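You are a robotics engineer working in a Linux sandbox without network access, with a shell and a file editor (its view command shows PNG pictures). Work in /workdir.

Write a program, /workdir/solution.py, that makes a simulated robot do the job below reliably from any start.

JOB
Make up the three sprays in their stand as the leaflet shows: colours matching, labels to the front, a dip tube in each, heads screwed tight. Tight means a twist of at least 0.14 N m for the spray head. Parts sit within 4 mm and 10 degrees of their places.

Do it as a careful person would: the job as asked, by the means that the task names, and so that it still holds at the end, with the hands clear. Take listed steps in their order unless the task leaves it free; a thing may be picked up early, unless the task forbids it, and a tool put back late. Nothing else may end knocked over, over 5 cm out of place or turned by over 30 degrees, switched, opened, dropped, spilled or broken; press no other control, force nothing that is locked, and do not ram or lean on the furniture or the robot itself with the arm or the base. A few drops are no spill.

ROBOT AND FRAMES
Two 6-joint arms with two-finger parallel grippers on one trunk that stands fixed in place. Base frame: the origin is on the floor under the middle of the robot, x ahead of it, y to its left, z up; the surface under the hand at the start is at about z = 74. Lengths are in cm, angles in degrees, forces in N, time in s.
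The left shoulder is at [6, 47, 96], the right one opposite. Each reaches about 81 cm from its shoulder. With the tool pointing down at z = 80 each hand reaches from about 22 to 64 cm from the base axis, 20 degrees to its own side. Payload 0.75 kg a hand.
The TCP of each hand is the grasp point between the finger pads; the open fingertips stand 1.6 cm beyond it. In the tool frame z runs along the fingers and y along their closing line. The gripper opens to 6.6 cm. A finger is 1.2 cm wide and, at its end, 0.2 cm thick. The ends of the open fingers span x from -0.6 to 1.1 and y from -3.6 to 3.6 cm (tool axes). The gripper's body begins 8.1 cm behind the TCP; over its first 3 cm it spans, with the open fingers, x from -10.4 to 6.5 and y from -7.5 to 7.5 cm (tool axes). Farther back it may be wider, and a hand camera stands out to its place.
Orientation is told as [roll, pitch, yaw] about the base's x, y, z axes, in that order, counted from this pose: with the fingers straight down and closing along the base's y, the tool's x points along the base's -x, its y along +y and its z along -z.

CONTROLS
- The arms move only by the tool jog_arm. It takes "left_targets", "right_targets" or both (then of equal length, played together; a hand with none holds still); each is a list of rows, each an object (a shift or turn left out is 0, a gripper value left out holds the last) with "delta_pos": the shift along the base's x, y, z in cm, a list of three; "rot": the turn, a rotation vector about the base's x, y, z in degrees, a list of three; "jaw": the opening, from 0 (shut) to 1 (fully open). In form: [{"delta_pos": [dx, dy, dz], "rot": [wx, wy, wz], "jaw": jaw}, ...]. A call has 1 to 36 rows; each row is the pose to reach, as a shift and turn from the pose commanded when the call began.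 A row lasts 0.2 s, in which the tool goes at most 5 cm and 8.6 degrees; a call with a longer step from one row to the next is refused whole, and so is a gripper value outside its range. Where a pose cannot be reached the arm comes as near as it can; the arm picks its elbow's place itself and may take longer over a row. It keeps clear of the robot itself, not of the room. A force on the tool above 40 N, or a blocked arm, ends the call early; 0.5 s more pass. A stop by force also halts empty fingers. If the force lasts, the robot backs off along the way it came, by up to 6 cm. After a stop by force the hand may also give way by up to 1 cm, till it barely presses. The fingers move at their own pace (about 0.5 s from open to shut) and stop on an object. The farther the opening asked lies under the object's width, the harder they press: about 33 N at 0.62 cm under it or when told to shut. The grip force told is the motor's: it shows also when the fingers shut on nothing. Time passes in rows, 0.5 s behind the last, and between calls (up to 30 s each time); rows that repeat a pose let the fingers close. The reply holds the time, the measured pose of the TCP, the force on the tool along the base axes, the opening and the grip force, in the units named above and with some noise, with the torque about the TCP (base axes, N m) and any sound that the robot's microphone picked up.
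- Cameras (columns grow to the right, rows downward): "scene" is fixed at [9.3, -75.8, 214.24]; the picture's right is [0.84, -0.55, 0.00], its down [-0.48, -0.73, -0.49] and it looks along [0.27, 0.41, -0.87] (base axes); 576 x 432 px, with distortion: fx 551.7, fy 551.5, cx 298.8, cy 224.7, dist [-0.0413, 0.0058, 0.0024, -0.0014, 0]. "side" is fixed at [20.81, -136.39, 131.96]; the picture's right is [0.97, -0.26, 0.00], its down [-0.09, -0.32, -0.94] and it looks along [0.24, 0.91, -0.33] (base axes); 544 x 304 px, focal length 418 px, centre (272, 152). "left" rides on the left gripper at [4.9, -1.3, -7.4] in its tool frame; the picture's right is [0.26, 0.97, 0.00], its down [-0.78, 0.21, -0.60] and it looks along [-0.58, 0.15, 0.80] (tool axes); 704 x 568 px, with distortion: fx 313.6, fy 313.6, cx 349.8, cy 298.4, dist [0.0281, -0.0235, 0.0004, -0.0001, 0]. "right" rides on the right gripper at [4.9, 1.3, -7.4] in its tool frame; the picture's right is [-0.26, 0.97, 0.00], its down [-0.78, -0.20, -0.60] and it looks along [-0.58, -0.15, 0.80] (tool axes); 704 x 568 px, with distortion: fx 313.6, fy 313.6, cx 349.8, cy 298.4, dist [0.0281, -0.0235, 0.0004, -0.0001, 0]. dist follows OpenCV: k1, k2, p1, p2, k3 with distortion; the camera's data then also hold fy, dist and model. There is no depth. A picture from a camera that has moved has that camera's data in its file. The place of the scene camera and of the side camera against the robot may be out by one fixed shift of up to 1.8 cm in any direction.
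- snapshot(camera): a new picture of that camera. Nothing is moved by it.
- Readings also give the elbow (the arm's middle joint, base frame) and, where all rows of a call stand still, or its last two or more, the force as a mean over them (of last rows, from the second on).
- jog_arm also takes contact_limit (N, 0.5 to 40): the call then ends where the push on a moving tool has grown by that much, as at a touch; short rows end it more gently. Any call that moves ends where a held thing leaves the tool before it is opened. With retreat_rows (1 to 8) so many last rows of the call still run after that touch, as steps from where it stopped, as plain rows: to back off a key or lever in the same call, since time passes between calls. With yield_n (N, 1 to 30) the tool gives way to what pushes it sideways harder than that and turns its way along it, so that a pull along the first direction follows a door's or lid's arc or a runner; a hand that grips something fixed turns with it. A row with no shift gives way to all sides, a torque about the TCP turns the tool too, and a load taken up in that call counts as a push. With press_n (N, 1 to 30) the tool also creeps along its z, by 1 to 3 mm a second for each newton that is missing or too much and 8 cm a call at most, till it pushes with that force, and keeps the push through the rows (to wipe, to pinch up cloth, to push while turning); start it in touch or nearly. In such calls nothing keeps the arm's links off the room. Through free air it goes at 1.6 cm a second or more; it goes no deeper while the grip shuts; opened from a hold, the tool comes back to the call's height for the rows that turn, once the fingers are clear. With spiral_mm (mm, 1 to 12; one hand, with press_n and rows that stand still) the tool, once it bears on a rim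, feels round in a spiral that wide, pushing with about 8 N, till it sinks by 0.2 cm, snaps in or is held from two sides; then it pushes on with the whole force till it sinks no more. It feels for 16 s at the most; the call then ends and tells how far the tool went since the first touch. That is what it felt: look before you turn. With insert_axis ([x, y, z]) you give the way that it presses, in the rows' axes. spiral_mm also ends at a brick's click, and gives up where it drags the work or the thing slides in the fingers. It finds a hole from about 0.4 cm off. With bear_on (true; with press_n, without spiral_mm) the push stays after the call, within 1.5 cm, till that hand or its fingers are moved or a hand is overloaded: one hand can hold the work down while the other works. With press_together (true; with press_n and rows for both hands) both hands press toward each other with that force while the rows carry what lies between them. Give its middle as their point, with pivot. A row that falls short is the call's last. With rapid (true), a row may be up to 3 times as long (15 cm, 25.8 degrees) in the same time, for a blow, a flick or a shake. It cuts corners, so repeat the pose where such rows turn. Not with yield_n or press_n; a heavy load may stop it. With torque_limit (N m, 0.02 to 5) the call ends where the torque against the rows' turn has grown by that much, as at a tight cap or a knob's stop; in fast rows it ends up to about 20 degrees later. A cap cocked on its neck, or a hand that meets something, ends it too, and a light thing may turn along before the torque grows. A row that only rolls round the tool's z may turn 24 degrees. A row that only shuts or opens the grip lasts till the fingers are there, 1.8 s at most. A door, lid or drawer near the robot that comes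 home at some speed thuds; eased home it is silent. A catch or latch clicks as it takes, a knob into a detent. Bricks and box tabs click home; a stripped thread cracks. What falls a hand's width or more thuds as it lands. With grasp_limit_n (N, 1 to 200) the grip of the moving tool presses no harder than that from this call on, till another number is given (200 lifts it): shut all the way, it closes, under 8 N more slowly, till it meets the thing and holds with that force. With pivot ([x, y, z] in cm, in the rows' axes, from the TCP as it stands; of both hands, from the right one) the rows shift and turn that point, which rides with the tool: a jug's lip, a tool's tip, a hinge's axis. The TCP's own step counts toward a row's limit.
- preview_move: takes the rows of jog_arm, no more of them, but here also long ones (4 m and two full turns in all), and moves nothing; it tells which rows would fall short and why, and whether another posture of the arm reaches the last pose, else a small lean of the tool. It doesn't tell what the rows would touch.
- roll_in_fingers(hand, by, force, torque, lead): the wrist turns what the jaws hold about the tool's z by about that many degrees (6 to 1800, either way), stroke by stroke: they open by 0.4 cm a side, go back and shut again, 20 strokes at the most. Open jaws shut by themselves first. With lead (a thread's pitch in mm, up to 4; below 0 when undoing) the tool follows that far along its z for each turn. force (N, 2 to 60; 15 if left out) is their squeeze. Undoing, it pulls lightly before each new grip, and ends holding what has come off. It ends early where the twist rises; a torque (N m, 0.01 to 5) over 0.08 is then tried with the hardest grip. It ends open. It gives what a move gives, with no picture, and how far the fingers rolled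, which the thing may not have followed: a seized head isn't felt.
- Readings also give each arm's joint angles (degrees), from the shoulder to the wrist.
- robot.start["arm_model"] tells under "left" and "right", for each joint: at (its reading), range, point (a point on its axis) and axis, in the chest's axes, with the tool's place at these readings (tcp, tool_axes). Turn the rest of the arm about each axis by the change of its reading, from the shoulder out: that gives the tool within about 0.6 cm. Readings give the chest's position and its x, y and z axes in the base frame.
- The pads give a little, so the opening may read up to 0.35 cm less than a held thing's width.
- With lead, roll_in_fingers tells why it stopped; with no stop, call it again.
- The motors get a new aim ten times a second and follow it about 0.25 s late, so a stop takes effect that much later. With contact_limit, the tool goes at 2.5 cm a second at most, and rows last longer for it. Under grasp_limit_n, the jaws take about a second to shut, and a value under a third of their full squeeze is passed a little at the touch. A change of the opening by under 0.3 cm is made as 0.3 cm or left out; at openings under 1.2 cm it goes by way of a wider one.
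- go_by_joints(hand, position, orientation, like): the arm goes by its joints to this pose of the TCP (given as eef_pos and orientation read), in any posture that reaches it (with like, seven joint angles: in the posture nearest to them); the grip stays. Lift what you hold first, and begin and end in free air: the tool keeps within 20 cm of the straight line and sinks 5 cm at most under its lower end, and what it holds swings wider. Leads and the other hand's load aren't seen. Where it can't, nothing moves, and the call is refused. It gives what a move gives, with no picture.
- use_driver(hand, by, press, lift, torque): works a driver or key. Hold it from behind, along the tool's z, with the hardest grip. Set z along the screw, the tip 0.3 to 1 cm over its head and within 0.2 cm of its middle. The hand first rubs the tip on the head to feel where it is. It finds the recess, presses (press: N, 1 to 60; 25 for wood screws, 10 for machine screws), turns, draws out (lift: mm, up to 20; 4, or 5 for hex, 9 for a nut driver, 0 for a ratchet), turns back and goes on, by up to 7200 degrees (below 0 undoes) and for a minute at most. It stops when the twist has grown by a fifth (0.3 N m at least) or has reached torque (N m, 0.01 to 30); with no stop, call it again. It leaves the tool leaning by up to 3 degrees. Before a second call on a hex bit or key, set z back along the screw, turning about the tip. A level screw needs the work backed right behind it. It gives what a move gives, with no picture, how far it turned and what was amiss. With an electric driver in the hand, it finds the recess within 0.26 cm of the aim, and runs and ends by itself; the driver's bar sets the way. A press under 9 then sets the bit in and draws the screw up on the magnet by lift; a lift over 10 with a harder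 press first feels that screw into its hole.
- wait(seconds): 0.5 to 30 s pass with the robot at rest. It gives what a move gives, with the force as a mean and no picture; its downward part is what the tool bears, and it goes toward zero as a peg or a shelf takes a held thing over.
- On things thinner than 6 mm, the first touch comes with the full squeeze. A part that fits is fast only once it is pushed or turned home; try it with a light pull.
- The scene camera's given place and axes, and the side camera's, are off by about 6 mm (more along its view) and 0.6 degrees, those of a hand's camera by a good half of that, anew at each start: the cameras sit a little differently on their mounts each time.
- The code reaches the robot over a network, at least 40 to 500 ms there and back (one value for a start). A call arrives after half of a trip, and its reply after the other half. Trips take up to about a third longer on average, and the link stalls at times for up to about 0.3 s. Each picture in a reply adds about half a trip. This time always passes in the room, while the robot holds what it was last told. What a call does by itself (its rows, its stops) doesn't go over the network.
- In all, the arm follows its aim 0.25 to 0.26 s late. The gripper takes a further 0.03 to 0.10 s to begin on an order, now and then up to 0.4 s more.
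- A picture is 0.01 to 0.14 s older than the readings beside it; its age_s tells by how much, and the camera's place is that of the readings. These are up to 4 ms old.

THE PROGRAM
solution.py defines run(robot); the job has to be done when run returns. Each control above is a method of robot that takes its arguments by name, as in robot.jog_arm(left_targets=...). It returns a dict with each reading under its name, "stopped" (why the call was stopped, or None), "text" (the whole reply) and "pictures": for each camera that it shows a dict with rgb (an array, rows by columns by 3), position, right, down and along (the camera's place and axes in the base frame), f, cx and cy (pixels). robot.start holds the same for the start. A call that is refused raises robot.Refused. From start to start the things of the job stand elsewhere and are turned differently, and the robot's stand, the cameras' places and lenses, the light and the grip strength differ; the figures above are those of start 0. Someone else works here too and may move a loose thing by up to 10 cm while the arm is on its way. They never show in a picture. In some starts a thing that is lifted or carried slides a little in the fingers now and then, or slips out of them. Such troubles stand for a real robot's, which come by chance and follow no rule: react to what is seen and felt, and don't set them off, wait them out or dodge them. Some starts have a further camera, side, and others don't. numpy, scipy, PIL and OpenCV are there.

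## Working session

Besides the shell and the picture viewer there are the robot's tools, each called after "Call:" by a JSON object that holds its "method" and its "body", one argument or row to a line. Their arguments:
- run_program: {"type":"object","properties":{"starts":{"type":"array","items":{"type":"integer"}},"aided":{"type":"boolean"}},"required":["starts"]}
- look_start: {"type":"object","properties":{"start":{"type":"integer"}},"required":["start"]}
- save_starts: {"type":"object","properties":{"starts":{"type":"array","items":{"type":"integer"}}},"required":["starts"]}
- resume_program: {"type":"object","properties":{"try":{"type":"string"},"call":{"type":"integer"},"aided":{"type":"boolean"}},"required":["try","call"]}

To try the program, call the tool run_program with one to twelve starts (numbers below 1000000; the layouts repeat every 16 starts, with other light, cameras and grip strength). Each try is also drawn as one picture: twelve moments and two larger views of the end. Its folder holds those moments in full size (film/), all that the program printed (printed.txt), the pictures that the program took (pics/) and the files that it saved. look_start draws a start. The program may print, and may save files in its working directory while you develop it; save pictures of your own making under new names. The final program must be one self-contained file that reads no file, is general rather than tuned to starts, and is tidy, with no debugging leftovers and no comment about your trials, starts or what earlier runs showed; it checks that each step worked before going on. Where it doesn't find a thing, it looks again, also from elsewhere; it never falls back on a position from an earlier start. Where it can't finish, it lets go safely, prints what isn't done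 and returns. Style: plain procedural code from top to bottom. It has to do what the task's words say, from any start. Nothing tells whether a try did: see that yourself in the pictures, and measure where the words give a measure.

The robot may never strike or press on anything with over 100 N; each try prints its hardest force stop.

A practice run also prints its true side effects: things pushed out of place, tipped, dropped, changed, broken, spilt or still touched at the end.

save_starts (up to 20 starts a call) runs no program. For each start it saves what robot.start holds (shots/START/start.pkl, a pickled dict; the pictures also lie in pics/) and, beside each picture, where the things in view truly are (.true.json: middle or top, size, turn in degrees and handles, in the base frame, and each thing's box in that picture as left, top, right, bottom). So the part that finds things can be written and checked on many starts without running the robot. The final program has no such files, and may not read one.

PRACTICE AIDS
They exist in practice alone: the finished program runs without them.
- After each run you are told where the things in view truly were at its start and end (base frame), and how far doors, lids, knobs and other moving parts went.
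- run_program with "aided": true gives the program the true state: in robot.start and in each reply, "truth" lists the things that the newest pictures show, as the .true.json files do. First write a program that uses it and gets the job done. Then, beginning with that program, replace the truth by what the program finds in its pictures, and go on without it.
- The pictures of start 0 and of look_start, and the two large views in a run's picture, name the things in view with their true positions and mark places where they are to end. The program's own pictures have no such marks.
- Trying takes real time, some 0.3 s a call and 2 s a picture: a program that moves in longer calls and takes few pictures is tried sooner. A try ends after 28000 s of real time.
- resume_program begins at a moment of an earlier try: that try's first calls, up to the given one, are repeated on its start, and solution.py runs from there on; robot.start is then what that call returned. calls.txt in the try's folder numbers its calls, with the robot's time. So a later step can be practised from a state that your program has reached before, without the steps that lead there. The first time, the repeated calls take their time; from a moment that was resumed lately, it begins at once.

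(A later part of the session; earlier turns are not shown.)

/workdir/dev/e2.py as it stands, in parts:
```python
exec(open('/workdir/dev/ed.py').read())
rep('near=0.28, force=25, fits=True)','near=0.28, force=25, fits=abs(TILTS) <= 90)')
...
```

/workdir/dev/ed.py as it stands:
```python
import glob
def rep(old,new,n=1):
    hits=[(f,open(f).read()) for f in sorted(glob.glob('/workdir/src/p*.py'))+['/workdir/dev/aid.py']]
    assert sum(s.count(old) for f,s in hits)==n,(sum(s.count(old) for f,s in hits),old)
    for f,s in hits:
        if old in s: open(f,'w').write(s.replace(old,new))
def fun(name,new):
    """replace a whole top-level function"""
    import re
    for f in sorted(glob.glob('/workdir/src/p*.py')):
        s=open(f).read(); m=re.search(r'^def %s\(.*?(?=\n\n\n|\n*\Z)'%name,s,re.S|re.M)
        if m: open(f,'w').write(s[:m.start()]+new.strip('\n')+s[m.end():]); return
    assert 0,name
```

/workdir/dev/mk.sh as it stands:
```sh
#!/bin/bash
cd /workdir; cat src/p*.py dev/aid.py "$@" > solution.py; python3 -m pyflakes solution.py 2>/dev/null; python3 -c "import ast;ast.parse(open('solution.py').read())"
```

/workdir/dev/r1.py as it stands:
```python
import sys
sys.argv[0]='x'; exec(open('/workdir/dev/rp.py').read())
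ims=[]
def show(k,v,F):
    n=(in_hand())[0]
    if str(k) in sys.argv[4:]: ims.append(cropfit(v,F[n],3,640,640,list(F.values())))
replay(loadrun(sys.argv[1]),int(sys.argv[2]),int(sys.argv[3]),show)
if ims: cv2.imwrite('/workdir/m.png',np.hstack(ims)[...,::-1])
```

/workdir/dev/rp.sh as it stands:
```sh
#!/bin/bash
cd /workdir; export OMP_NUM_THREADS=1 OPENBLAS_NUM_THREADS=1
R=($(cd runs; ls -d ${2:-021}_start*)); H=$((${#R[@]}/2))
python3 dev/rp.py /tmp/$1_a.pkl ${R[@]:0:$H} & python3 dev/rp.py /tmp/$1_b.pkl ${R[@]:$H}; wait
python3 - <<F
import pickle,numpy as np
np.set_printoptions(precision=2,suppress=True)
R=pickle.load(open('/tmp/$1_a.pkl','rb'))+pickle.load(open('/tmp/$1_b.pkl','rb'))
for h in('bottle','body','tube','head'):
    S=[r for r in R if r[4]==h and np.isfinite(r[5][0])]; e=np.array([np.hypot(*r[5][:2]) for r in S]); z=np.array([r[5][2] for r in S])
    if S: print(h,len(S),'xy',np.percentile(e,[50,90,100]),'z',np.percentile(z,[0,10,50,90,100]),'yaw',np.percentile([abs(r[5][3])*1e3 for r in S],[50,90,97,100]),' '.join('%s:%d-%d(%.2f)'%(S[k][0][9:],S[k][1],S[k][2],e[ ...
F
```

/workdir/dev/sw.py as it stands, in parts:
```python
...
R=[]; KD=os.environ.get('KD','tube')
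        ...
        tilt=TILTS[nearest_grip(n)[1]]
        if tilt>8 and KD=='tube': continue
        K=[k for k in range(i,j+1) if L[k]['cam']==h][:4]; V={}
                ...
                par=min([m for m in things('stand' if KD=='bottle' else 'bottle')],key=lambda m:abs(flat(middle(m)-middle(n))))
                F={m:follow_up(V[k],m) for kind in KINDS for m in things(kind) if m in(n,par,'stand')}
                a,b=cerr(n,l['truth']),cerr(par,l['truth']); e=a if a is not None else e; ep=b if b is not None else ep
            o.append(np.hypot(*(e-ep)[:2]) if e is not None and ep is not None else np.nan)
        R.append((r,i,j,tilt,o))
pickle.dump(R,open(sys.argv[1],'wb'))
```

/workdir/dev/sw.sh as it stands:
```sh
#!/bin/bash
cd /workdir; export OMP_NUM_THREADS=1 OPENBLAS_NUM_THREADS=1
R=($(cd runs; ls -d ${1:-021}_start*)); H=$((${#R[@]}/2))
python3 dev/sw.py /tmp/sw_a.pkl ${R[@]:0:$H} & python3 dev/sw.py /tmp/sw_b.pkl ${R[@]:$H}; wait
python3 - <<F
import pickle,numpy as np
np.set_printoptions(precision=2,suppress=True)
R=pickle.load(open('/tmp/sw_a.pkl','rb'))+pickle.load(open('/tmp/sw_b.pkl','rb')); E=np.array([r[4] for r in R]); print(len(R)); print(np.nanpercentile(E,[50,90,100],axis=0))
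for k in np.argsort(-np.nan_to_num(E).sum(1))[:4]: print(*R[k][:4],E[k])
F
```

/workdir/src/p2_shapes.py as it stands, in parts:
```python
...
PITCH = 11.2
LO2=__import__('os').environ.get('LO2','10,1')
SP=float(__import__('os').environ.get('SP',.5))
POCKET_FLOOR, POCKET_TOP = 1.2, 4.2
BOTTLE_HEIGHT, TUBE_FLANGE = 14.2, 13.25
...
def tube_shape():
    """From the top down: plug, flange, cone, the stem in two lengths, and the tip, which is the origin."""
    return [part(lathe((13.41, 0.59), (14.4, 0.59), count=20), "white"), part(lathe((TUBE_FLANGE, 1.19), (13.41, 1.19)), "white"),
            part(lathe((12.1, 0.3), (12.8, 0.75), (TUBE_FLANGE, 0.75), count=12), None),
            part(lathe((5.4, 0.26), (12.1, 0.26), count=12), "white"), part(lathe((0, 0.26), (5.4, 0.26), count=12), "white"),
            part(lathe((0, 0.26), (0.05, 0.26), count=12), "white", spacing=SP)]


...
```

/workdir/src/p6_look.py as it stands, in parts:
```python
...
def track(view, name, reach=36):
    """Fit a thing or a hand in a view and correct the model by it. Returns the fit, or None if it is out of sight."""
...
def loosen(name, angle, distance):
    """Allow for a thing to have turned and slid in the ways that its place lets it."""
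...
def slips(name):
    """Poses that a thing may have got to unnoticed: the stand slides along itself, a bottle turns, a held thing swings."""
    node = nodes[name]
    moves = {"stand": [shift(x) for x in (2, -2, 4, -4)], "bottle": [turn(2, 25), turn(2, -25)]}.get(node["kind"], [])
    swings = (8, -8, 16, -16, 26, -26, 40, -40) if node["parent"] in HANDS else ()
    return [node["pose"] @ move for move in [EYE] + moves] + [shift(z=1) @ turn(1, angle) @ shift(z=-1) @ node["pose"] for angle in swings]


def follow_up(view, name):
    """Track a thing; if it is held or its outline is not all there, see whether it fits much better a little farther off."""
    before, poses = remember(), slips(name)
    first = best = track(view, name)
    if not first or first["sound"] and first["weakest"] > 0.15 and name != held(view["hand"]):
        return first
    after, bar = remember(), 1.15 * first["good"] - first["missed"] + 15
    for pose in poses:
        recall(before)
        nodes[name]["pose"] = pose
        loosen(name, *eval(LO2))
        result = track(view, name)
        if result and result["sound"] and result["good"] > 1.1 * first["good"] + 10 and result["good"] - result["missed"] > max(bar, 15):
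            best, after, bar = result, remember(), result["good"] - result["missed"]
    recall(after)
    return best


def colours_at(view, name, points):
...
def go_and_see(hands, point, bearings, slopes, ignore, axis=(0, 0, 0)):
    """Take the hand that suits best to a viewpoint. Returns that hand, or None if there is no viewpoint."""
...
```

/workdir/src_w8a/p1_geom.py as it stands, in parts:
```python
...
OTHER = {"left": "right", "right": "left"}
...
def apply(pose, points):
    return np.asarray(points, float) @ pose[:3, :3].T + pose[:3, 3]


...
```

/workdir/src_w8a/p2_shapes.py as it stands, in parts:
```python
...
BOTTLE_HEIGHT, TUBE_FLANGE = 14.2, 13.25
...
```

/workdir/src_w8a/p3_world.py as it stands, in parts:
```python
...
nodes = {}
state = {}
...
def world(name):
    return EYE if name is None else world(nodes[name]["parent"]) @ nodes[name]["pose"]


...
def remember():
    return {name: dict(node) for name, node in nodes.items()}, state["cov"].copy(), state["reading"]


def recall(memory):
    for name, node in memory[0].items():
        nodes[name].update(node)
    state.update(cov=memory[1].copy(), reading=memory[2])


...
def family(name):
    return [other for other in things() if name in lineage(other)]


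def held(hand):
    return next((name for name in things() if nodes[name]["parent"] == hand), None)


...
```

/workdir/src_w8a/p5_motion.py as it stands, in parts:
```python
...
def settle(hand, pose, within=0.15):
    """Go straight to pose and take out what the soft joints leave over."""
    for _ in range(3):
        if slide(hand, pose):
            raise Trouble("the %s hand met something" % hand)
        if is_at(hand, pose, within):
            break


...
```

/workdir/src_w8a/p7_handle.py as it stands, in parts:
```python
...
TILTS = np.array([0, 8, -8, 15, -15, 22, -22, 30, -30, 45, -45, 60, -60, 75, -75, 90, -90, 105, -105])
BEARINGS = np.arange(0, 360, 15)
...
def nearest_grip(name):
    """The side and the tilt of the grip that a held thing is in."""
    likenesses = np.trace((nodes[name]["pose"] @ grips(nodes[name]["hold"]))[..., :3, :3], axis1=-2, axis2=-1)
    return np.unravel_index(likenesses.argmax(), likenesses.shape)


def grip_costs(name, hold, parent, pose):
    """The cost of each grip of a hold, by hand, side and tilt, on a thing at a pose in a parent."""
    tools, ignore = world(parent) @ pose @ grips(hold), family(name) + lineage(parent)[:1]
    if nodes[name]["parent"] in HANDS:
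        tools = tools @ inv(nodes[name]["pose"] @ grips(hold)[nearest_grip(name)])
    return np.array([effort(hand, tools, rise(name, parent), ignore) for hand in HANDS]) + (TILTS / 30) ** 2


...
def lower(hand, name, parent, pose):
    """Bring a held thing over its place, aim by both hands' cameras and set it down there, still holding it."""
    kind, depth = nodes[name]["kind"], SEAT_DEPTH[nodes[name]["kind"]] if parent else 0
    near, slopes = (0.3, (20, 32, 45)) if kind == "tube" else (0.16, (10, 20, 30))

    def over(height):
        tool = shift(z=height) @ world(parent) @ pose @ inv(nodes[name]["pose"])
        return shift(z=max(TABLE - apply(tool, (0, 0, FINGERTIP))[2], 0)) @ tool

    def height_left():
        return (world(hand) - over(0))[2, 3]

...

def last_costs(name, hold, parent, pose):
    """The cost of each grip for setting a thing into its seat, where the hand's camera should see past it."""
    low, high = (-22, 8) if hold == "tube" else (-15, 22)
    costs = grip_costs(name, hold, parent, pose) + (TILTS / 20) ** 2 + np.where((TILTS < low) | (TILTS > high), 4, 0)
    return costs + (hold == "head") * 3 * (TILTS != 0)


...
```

```bash
cd /workdir && python3 dev/r1.py 021_start69 108 113 109 113 ; cp m.png /tmp/m1.png; python3 dev/r1.py 021_start73 171 178 171 174; python3 -c "
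import cv2,numpy as np; cv2.imwrite('m.png',np.vstack([cv2.imread('/tmp/m1.png'),cv2.imread('m.png')]))"
```

```text
108 right {'stand': (42, 1.0, 0.7, 1.0), 'blue bottle': (34, 0.94, 0.3, 0.87), 'dip tube 2': (143, 0.93, 0.9, 0.63)} [-0.21 -0.25 -0.03  0.02] [-0.42 -0.2  -0.01  0.  ]
109 right {'stand': (146, 0.94, 0.8, 0.85), 'pink bottle': (35, 1.0, 0.3, 1.0), 'dip tube 2': (143, 0.92, 0.3, 0.63)} [-0.09 -0.34 -0.24  0.02] [-0.44 -0.31 -0.04  0.  ]
110 left {'stand': (144, 0.94, 0.7, 0.52), 'pink bottle': (83, 0.82, 1.1, 0.51), 'dip tube 2': (103, 0.38, 0.7, 0.04)} [-0.09 -0.33 -0.24  0.02] [-0.43 -0.29 -0.04  0.  ]
111 right {'stand': (146, 0.88, 0.3, 0.71), 'pink bottle': (35, 1.0, 0.3, 1.0), 'dip tube 2': (141, 0.92, 0.4, 0.63)} [-0.04 -0.3  -0.31  0.02] [-0.43 -0.29 -0.05  0.  ]
112 left {'stand': (143, 0.94, 0.3, 0.64), 'pink bottle': (78, 0.82, 0.6, 0.55), 'dip tube 2': (108, 0.49, 1.5, 0.18)} [-0.08 -0.23 -0.36  0.02] [-0.43 -0.29 -0.05  0.  ]
113 right {'stand': (149, 0.86, 0.6, 0.71), 'pink bottle': (40, 1.0, 0.3, 1.0), 'dip tube 2': (140, 0.91, 0.1, 0.65)} [-0.07 -0.22 -0.37  0.02] [-0.43 -0.29 -0.05  0.  ]
171 right {'dip tube 1': (134, 0.9, 1.1, 0.41)} [-0.27 -0.13 -0.06 -0.07] [-0.28 -0.02  0.01 -0.  ]
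172 right {'dip tube 1': (183, 0.68, 0.7, 0.03)} [ 1.34 -1.47 -0.05 -0.07] [-0.28 -0.02  0.01 -0.  ]
173 left {'stand': (125, 0.94, 0.7, 0.82), 'green bottle': (69, 0.8, 0.3, 0.47), 'dip tube 1': (129, 0.26, 0.5, 0.03)} [ 1.28 -1.49 -0.02 -0.07] [-0.29 -0.03  0.   -0.  ]
174 right {'dip tube 1': (174, 0.71, 0.2, 0.07)} [ 1.24 -1.45 -0.05 -0.07] [-0.29 -0.03  0.   -0.  ]
175 left {'stand': (140, 0.96, 0.2, 0.9), 'green bottle': (69, 0.82, 0.2, 0.54), 'dip tube 1': (147, 0.58, 0.7, 0.07)} [-0.08 -0.51 -0.34 -0.07] [-0.29 -0.03  0.   -0.  ]
176 right {'stand': (11, 0.82, 0.1, 0.38), 'dip tube 1': (133, 0.68, 0.8, 0.29)} [-0.01 -0.35 -0.15 -0.07] [-0.29 -0.03  0.   -0.  ]
177 left {'stand': (140, 0.95, 0.2, 0.87), 'green bottle': (69, 0.82, 0.1, 0.56), 'dip tube 1': (153, 0.54, 1.0, 0.14)} [-0.02 -0.34 -0.14 -0.07] [-0.28 -0.03  0.   -0.  ]
178 right {'stand': (15, 1.0, 0.2, 1.0), 'dip tube 1': (133, 0.68, 0.6, 0.36)} [-0.02 -0.32 -0.14 -0.07] [-0.28 -0.03 -0.   -0.  ]
```

View /workdir/m.png

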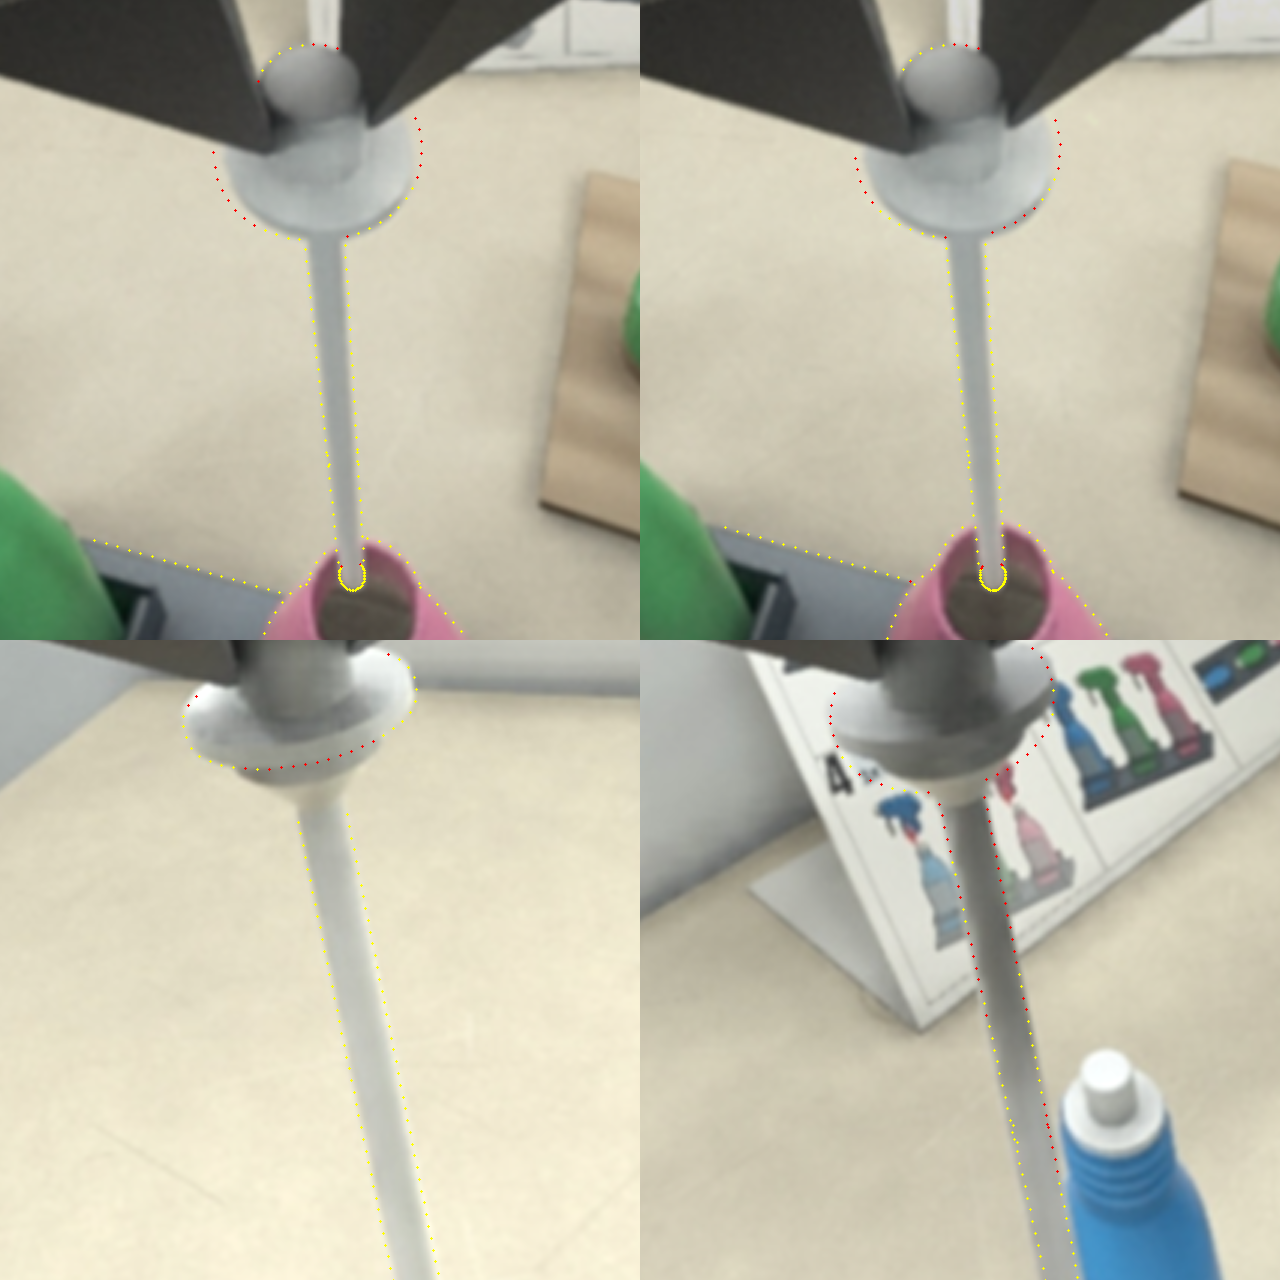

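```bash
cd /workdir && cat > /tmp/e.py <<'E'
exec(open('/workdir/dev/ed.py').read())
fun('follow_up','''
def follow_up(view, name):
    """Track a thing; if it is held or its outline is not all there, see whether it fits much better a little farther off."""
    before, poses = remember(), slips(name)
    first = best = track(view, name)
    if not first or is_whole(first) and name != held(view["hand"]):
        return first
    after, bar = remember(), max(1.15 * first["good"] - first["missed"], 0) + 15
    for pose in poses:
        recall(before)
        nodes[name]["pose"] = pose
        loosen(name, 8, 0.5 if nodes[name]["parent"] else 1)
        result = track(view, name)
        if is_whole(result) and result["good"] > 1.1 * first["good"] + 10 and result["good"] - result["missed"] > bar:
            best, after, bar = result, remember(), result["good"] - result["missed"]
    recall(after)
    return best
''')
rep('''def follow_up(view, name):''','''def is_whole(result):
    return bool(result and result["sound"] and result["weakest"] > 0.15)


def follow_up(view, name):''')
rep("LO2=__import__('os').environ.get('LO2','10,1')\n","")
rep("SP=float(__import__('os').environ.get('SP',.5))\n","")
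rep("spacing=SP","spacing=0.6")
rep("(12.1, 0.3), (12.8, 0.75), (TUBE_FLANGE, 0.75)","(12.1, 0.3), (12.8, 0.88), (TUBE_FLANGE, 0.88)")
s=open('/workdir/dev/sw.py').read()
s=s.replace("        R.append((r,i,j,tilt,o))","""        loosen(n,5,.2); follow_up(V[k],n); sl=nodes[n]['slot']
        if os.environ.get('V'): print(tilt,'%.2f'%np.sqrt(np.diag(state['cov'][sl,sl])[3:5].sum()),end='; ')
        R.append((r,i,j,tilt,o))""").replace("if tilt>8 and KD=='tube'","if tilt>8 and KD=='tube' and not os.environ.get('V')")
open('/workdir/dev/sw.py','w').write(s)
E
python3 /tmp/e.py; LO=5,.2 dev/sw.sh;  V=1 EARLY=1 LO=5,.2 dev/sw.sh; KD=bottle LO=4,.3 dev/sw.sh
```

```text
34
[[0.11 0.12 0.12 0.12 0.12 0.12 0.12]
 [0.18 0.2  0.2  0.21 0.2  0.21 0.2 ]
 [0.34 0.62 0.6  0.86 0.79 0.44 2.02]]
021_start73 171 178 -45 [0.07 0.62 0.6  0.86 0.79 0.06 2.02]
021_start69 108 113 -15 [0.34 0.42 0.42 0.43 0.43 0.44 0.42]
021_start68 108 117 -30 [0.26 0.23 0.26 0.26 0.26 0.26 0.26]
021_start70 110 115 8 [0.21 0.21 0.21 0.21 0.21 0.21 0.21]
Still running in the background as job /tmp/bash_jobs.1000/a69354794d4e (pid 4185).
```

```bash
cat /tmp/bash_jobs.1000/a69354794d4e/stdout | tail -n +9; ps aux | grep sw.py | head -3
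```

```text
-8 0.08; 15 0.09; 8 0.09; 15 0.09; 8 0.09; -8 0.08; 15 0.09; -8 0.08; 15 0.09; -8 0.08; 22 1.61; 8 0.08; 22 1.46; 0 0.08; 22 0.19; -8 0.08; -15 0.09; -8 0.07; -15 0.08; 8 0.08; 30 1.53; 8 0.09; -30 0.10; 8 0.08; -15 0.08; -15 0.08; -15 0.08; 15 0.09; -15 0.08; 8 0.09; 15 0.09; 8 0.09; 8 0.09; 8 0.09; 22 0.13; 8 0.08; 22 0.16; -45 0.17; 8 0.08; 15 0.09; 8 0.08; 15 0.08; 8 0.08; 15 0.09; -15 0.08; -15 0.07; 15 0.09; 15 0.08; 22 1.62; 8 0.08; 22 1.72; 8 0.08; -30 0.08; 53
[[0.11 0.11 0.12 0.12 0.13 0.12 0.13]
 [0.29 0.36 0.39 0.42 0.63 1.08 1.2 ]
 [2.36 2.25 2.37 0.8  2.37 2.59 2.01]]
021_start68 82 87 30 [2.36 2.25 2.37 0.8  2.37 1.54 1.12]
021_start62 224 229 22 [1.98 1.98 1.73 0.73 1.98 1.98 1.19]
021_start73 171 178 -45 [0.07 0.07 1.91 0.57 0.82 0.82 2.01]
021_start73 116 121 22 [0.14 0.07 0.41 0.07 0.77 2.25 1.97]
agent     4428  0.0  0.0   4320  2684 ?        S    01:45   0:00 grep sw.py
```

```bash
cd /workdir; sleep 120; tail -8 /tmp/bash_jobs.1000/a69354794d4e/stdout; python3 dev/r1.py 021_start62 224 229 224 225 | cut -c1-250 | head -3; cp m.png /tmp/m1.png; python3 dev/r1.py 021_start68 82 87 82 83 | head -3; python3 -c "
import cv2,numpy as np; cv2.imwrite('m.png',cv2.resize(np.vstack([cv2.imread('/tmp/m1.png'),cv2.imread('m.png')]),None,fx=.8,fy=.8))"
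```

```text
56
[[0.14 0.14 0.24 0.16 0.21 0.14 0.19]
 [0.29 0.37 0.53 0.76 0.9  0.7  1.79]
 [2.91 2.78 3.04 2.8  3.27 2.76 2.8 ]]
021_start62 22 27 0 [2.91 2.78 3.04 2.8  3.27 2.76 2.8 ]
021_start74 103 106 45 [0.17 0.3  0.6  0.39 1.05 1.57 2.08]
021_start70 11 14 75 [0.13 0.54 0.28 0.96 0.69 1.8  1.69]
021_start73 65 70 45 [0.22 0.34 0.23 0.72 0.85 1.66 1.79]
224 left {'dip tube 3': (29, 0.82, 0.8, 0.11)} [ 0.31  0.19  0.02 -0.  ] [ 0.46  0.3  -0.02  0.  ]
225 left {'stand': (121, 0.88, 0.4, 0.72), 'dip tube 3': (29, 1.0, 0.4, 1.0)} [ 0.5   0.16 -0.02 -0.  ] [ 0.47  0.23 -0.   -0.  ]
226 right {'stand': (198, 0.86, 0.7, 0.5), 'blue bottle': (87, 0.89, 0.3, 0.64), 'dip tube 3': (112, 0.92, 1.8, 0.77)} [ 0.45 -0.08 -0.53 -0.  ] [ 0.48  0.23 -0.   -0.  ]
82 left {'dip tube 3': (29, 1.0, 0.1, 1.0)} [ 1.03  0.12 -0.08  0.08] [ 1.18 -0.05 -0.   -0.  ]
83 left {'stand': (96, 0.81, 0.2, 0.66), 'dip tube 3': (28, 0.9, 0.2, 0.69)} [ 1.19 -0.07  0.08  0.08] [ 1.13  0.01 -0.04 -0.  ]
84 right {'stand': (44, 0.89, 0.5, 0.49), 'green bottle': (58, 0.98, 0.4, 0.84), 'dip tube 3': (137, 0.83, 0.5, 0.67)} [1.14 0.02 0.06 0.08] [ 1.13  0.01 -0.04 -0.  ]
```

View /workdir/m.png

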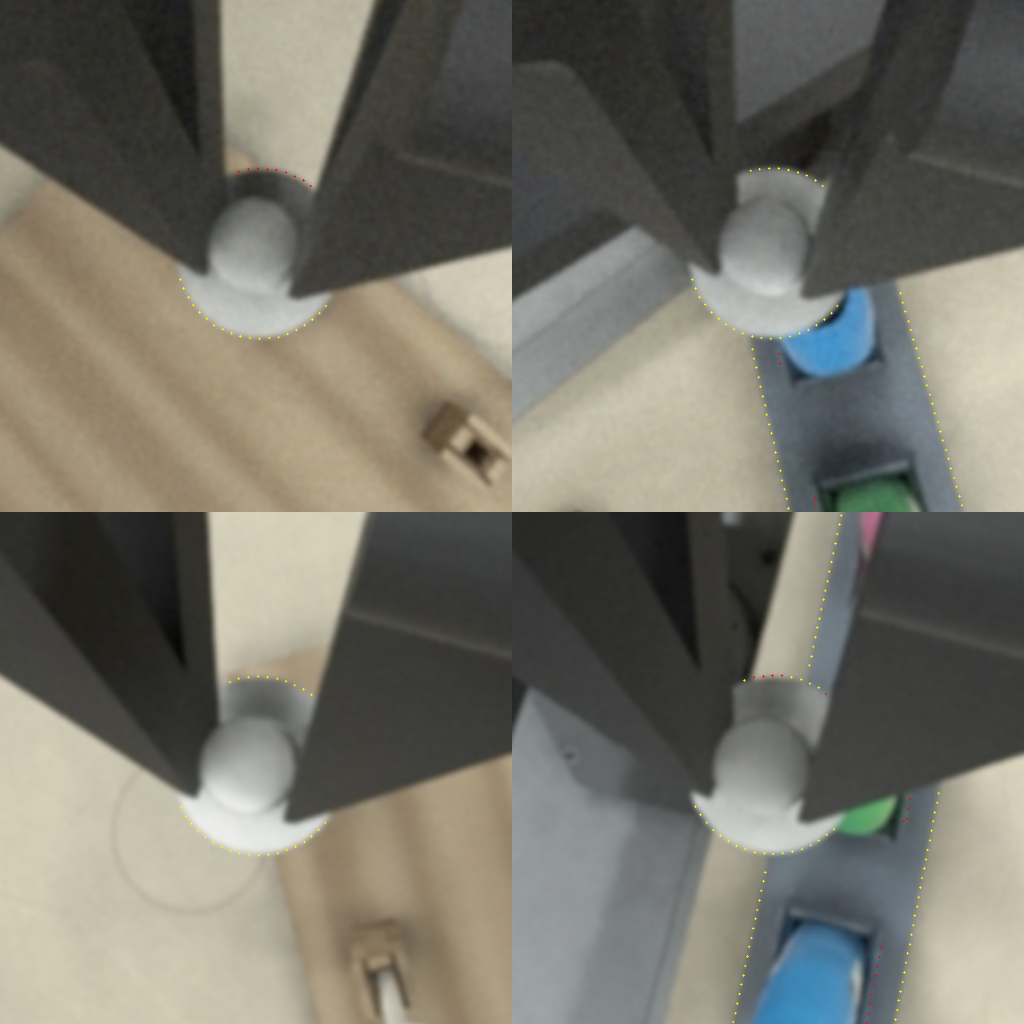

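```bash
cd /workdir && cat > /tmp/e.py <<'E'
exec(open('/workdir/dev/ed.py').read())
fun('last_costs','''
def last_costs(name, hold, parent, pose):
    """The cost of each grip for setting a thing into its seat, where the hand's camera should see past it."""
    blind = np.interp(TILTS, (-45, -30, -22, 8, 15, 22, 30), (9, 3, 0, 0, 0.7, 9, 9) if hold == "tube" else (4, 4, 3, 0, 0, 0, 4))
    return grip_costs(name, hold, parent, pose) + (TILTS / 20) ** 2 + blind + (hold == "head") * 3 * (TILTS != 0)
'''.replace("(-45, -30, -22, 8, 15, 22, 30), (9, 3, 0, 0, 0.7, 9, 9)","(-45, -30, -22, -15, 8, 15, 22, 30), (9, 3, 0, 0, 0, 0.7, 9, 9)").replace("(4, 4, 3, 0, 0, 0, 4)","(4, 4, 4, 0, 0, 0, 0, 4)"))
rep('''    near, slopes = (0.3, (20, 32, 45)) if kind == "tube" else (0.16, (10, 20, 30))''','''    near, slopes = (0.25, (20, 32, 45)) if kind == "tube" else (0.16, (10, 20, 30))''')
rep('''    for _ in range(3):
        mouth = apply(world(parent) @ pose, (0, 0, depth + 2))
        helper = go_and_see([OTHER[hand]], mouth, BEARINGS, slopes, family(name) + family(parent or name), world(hand)[:3, 1])
        cameras = [helper, hand] if helper else [hand]
        loosen(name, 3, 0.3)
''','''    for attempt in range(3):
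        # The tip of a tube is seen best by the hand that holds it, unless the hand is tilted far.
        cameras, mouth = [hand], apply(world(parent) @ pose, (0, 0, depth + 2))
        if (kind != "tube" or attempt or not -22 <= TILTS[nearest_grip(name)[1]] <= 15) \\
                and go_and_see([OTHER[hand]], mouth, BEARINGS, slopes, family(name) + family(parent or name), world(hand)[:3, 1]):
            cameras.insert(0, OTHER[hand])
        loosen(name, 4, 0.25)
''')
E
python3 /tmp/e.py; export OMP_NUM_THREADS=1; python3 dev/mock.py 4 > /tmp/o1 & python3 dev/mock.py 9 > /tmp/o2; wait; cat /tmp/o1 /tmp/o2 | grep '==\|done\|TROU\|tube'; dev/rp.sh a6 021; dev/mk.sh; rm -r src_w8a; cp -r src src_w8a
```

```text
== layout 4 stand [54.12  9.29] 11 over 29.6
  t278 carry dip tube 3 left tube to pink bottle [0. 0.] cost 9.8 tilt 8
  t316 carry dip tube 3 right tube to blue bottle [0. 0.] cost 2.6 tilt -22
  t356 carry dip tube 1 left tube to green bottle [0. 0.] cost 7.2 tilt -30
  t403 carry dip tube 2 left tube to pink bottle [0. 0.] cost 0.3 tilt 8
  done t881 looks 176 cpu 59 over 5.6
== layout 9 stand [ 42.94 -25.16] 151 over 16.0
  t324 carry dip tube 2 left tube to pink bottle [0. 0.] cost 8.1 tilt -15
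  t362 carry dip tube 2 right tube to blue bottle [0. 0.] cost 0.3 tilt 8
  t401 carry dip tube 3 left tube to pink bottle [0. 0.] cost 7.9 tilt -22
  t438 carry dip tube 3 right tube to green bottle [0. 0.] cost 0.3 tilt 8
  t477 carry dip tube 1 left tube to pink bottle [0. 0.] cost 7.2 tilt -30
  done t814 looks 177 cpu 58 over 0.6
bottle 56 xy [0.12 0.23 0.38] z [-0.35 -0.24 -0.09 -0.01  0.49] yaw [ 0.89  2.71  4.38 22.11] 61:13-18(0.38) 60:24-29(0.38) 85:23-28(0.27) 60:49-56(0.26) 89:86-89(0.23) 73:76-85(0.23)
body 6 xy [0.21 0.28 0.29] z [-0.18 -0.17 -0.03 -0.    0.01] yaw [0.4  0.64 0.69 0.71] 69:48-53(0.29) 67:39-44(0.28) 85:53-60(0.26) 73:34-37(0.16) 89:29-32(0.11) 74:12-15(0.10)
tube 53 xy [0.09 0.24 1.13] z [-0.56 -0.09 -0.01  0.12  0.44] yaw [31.33 75.3  83.68 85.36] 89:129-134(1.13) 62:178-183(0.54) 69:108-113(0.36) 62:224-229(0.35) 73:171-178(0.26) 85:129-134(0.25)
head 28 xy [0.1  0.17 0.22] z [-0.03  0.02  0.05  0.12  0.14] yaw [0.78 1.89 2.72 5.03] 85:152-157(0.22) 68:205-210(0.18) 62:273-278(0.17) 63:221-230(0.17) 63:268-273(0.14) 69:177-182(0.14)
```

```bash
cd /workdir && ls && ls src dev && wc -l src/*.py solution.py && dev/mk.sh && python3 -c "import ast;ast.parse(open('solution.py').read())"
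```

```text
dev
m.png
m2.png
m3.png
m_head.png
m_scene0.png
m_scene1.png
m_tube.png
pics
runs
shots
solution.py
src
src_w4
src_w5
src_w6
src_w8a
start0
dev:
X.pkl
_r.py
_t.py
a1.py
a2.py
a3.py
a4.py
a5.py
a6.py
a7.py
aid.py
b1.py
ba1.py
ba2.py
ba3.py
ba4.py
ba5.py
base0.py
base1.py
c.py
calbottle.py
calfinger.py
calhead.py
calstand.py
cmp.py
d1.py
d2.py
d3.py
d4.py
d5.py
d6.py
d7.py
e1.py
e2.py
e3.py
e4.py
e5.py
e6.py
e7.py
e8.py
ed.py
err.pkl
fu.py
h.py
kin.py
lab1.py
lay.py
lm.py
mk.sh
mock.py
models0.py
mont.py
n.sh
off.py
p.py
r1.py
res.py
rp.py
rp.sh
rs.py
shp.py
slips.py
sv.py
sv1.py
sv2.py
sw.py
sw.sh
t1.py
trk.py
v.py
vis0.py
w_0.pkl
w_1.pkl
w_10.pkl
w_11.pkl
w_12.pkl
w_13.pkl
w_14.pkl
w_15.pkl
w_2.pkl
w_3.pkl
w_4.pkl
w_5.pkl
w_6.pkl
w_7.pkl
w_8.pkl
w_9.pkl
white.pkl
ws.py
z.py

src:
p1_geom.py
p2_shapes.py
p3_world.py
p4_vision.py
p5_motion.py
p6_look.py
p6s_survey.py
p7_handle.py
p8_job.py
   133 src/p1_geom.py
   132 src/p2_shapes.py
   160 src/p3_world.py
   202 src/p4_vision.py
   224 src/p5_motion.py
   163 src/p6_look.py
   193 src/p6s_survey.py
   385 src/p7_handle.py
   310 src/p8_job.py
  1955 solution.py
  3857 total
```

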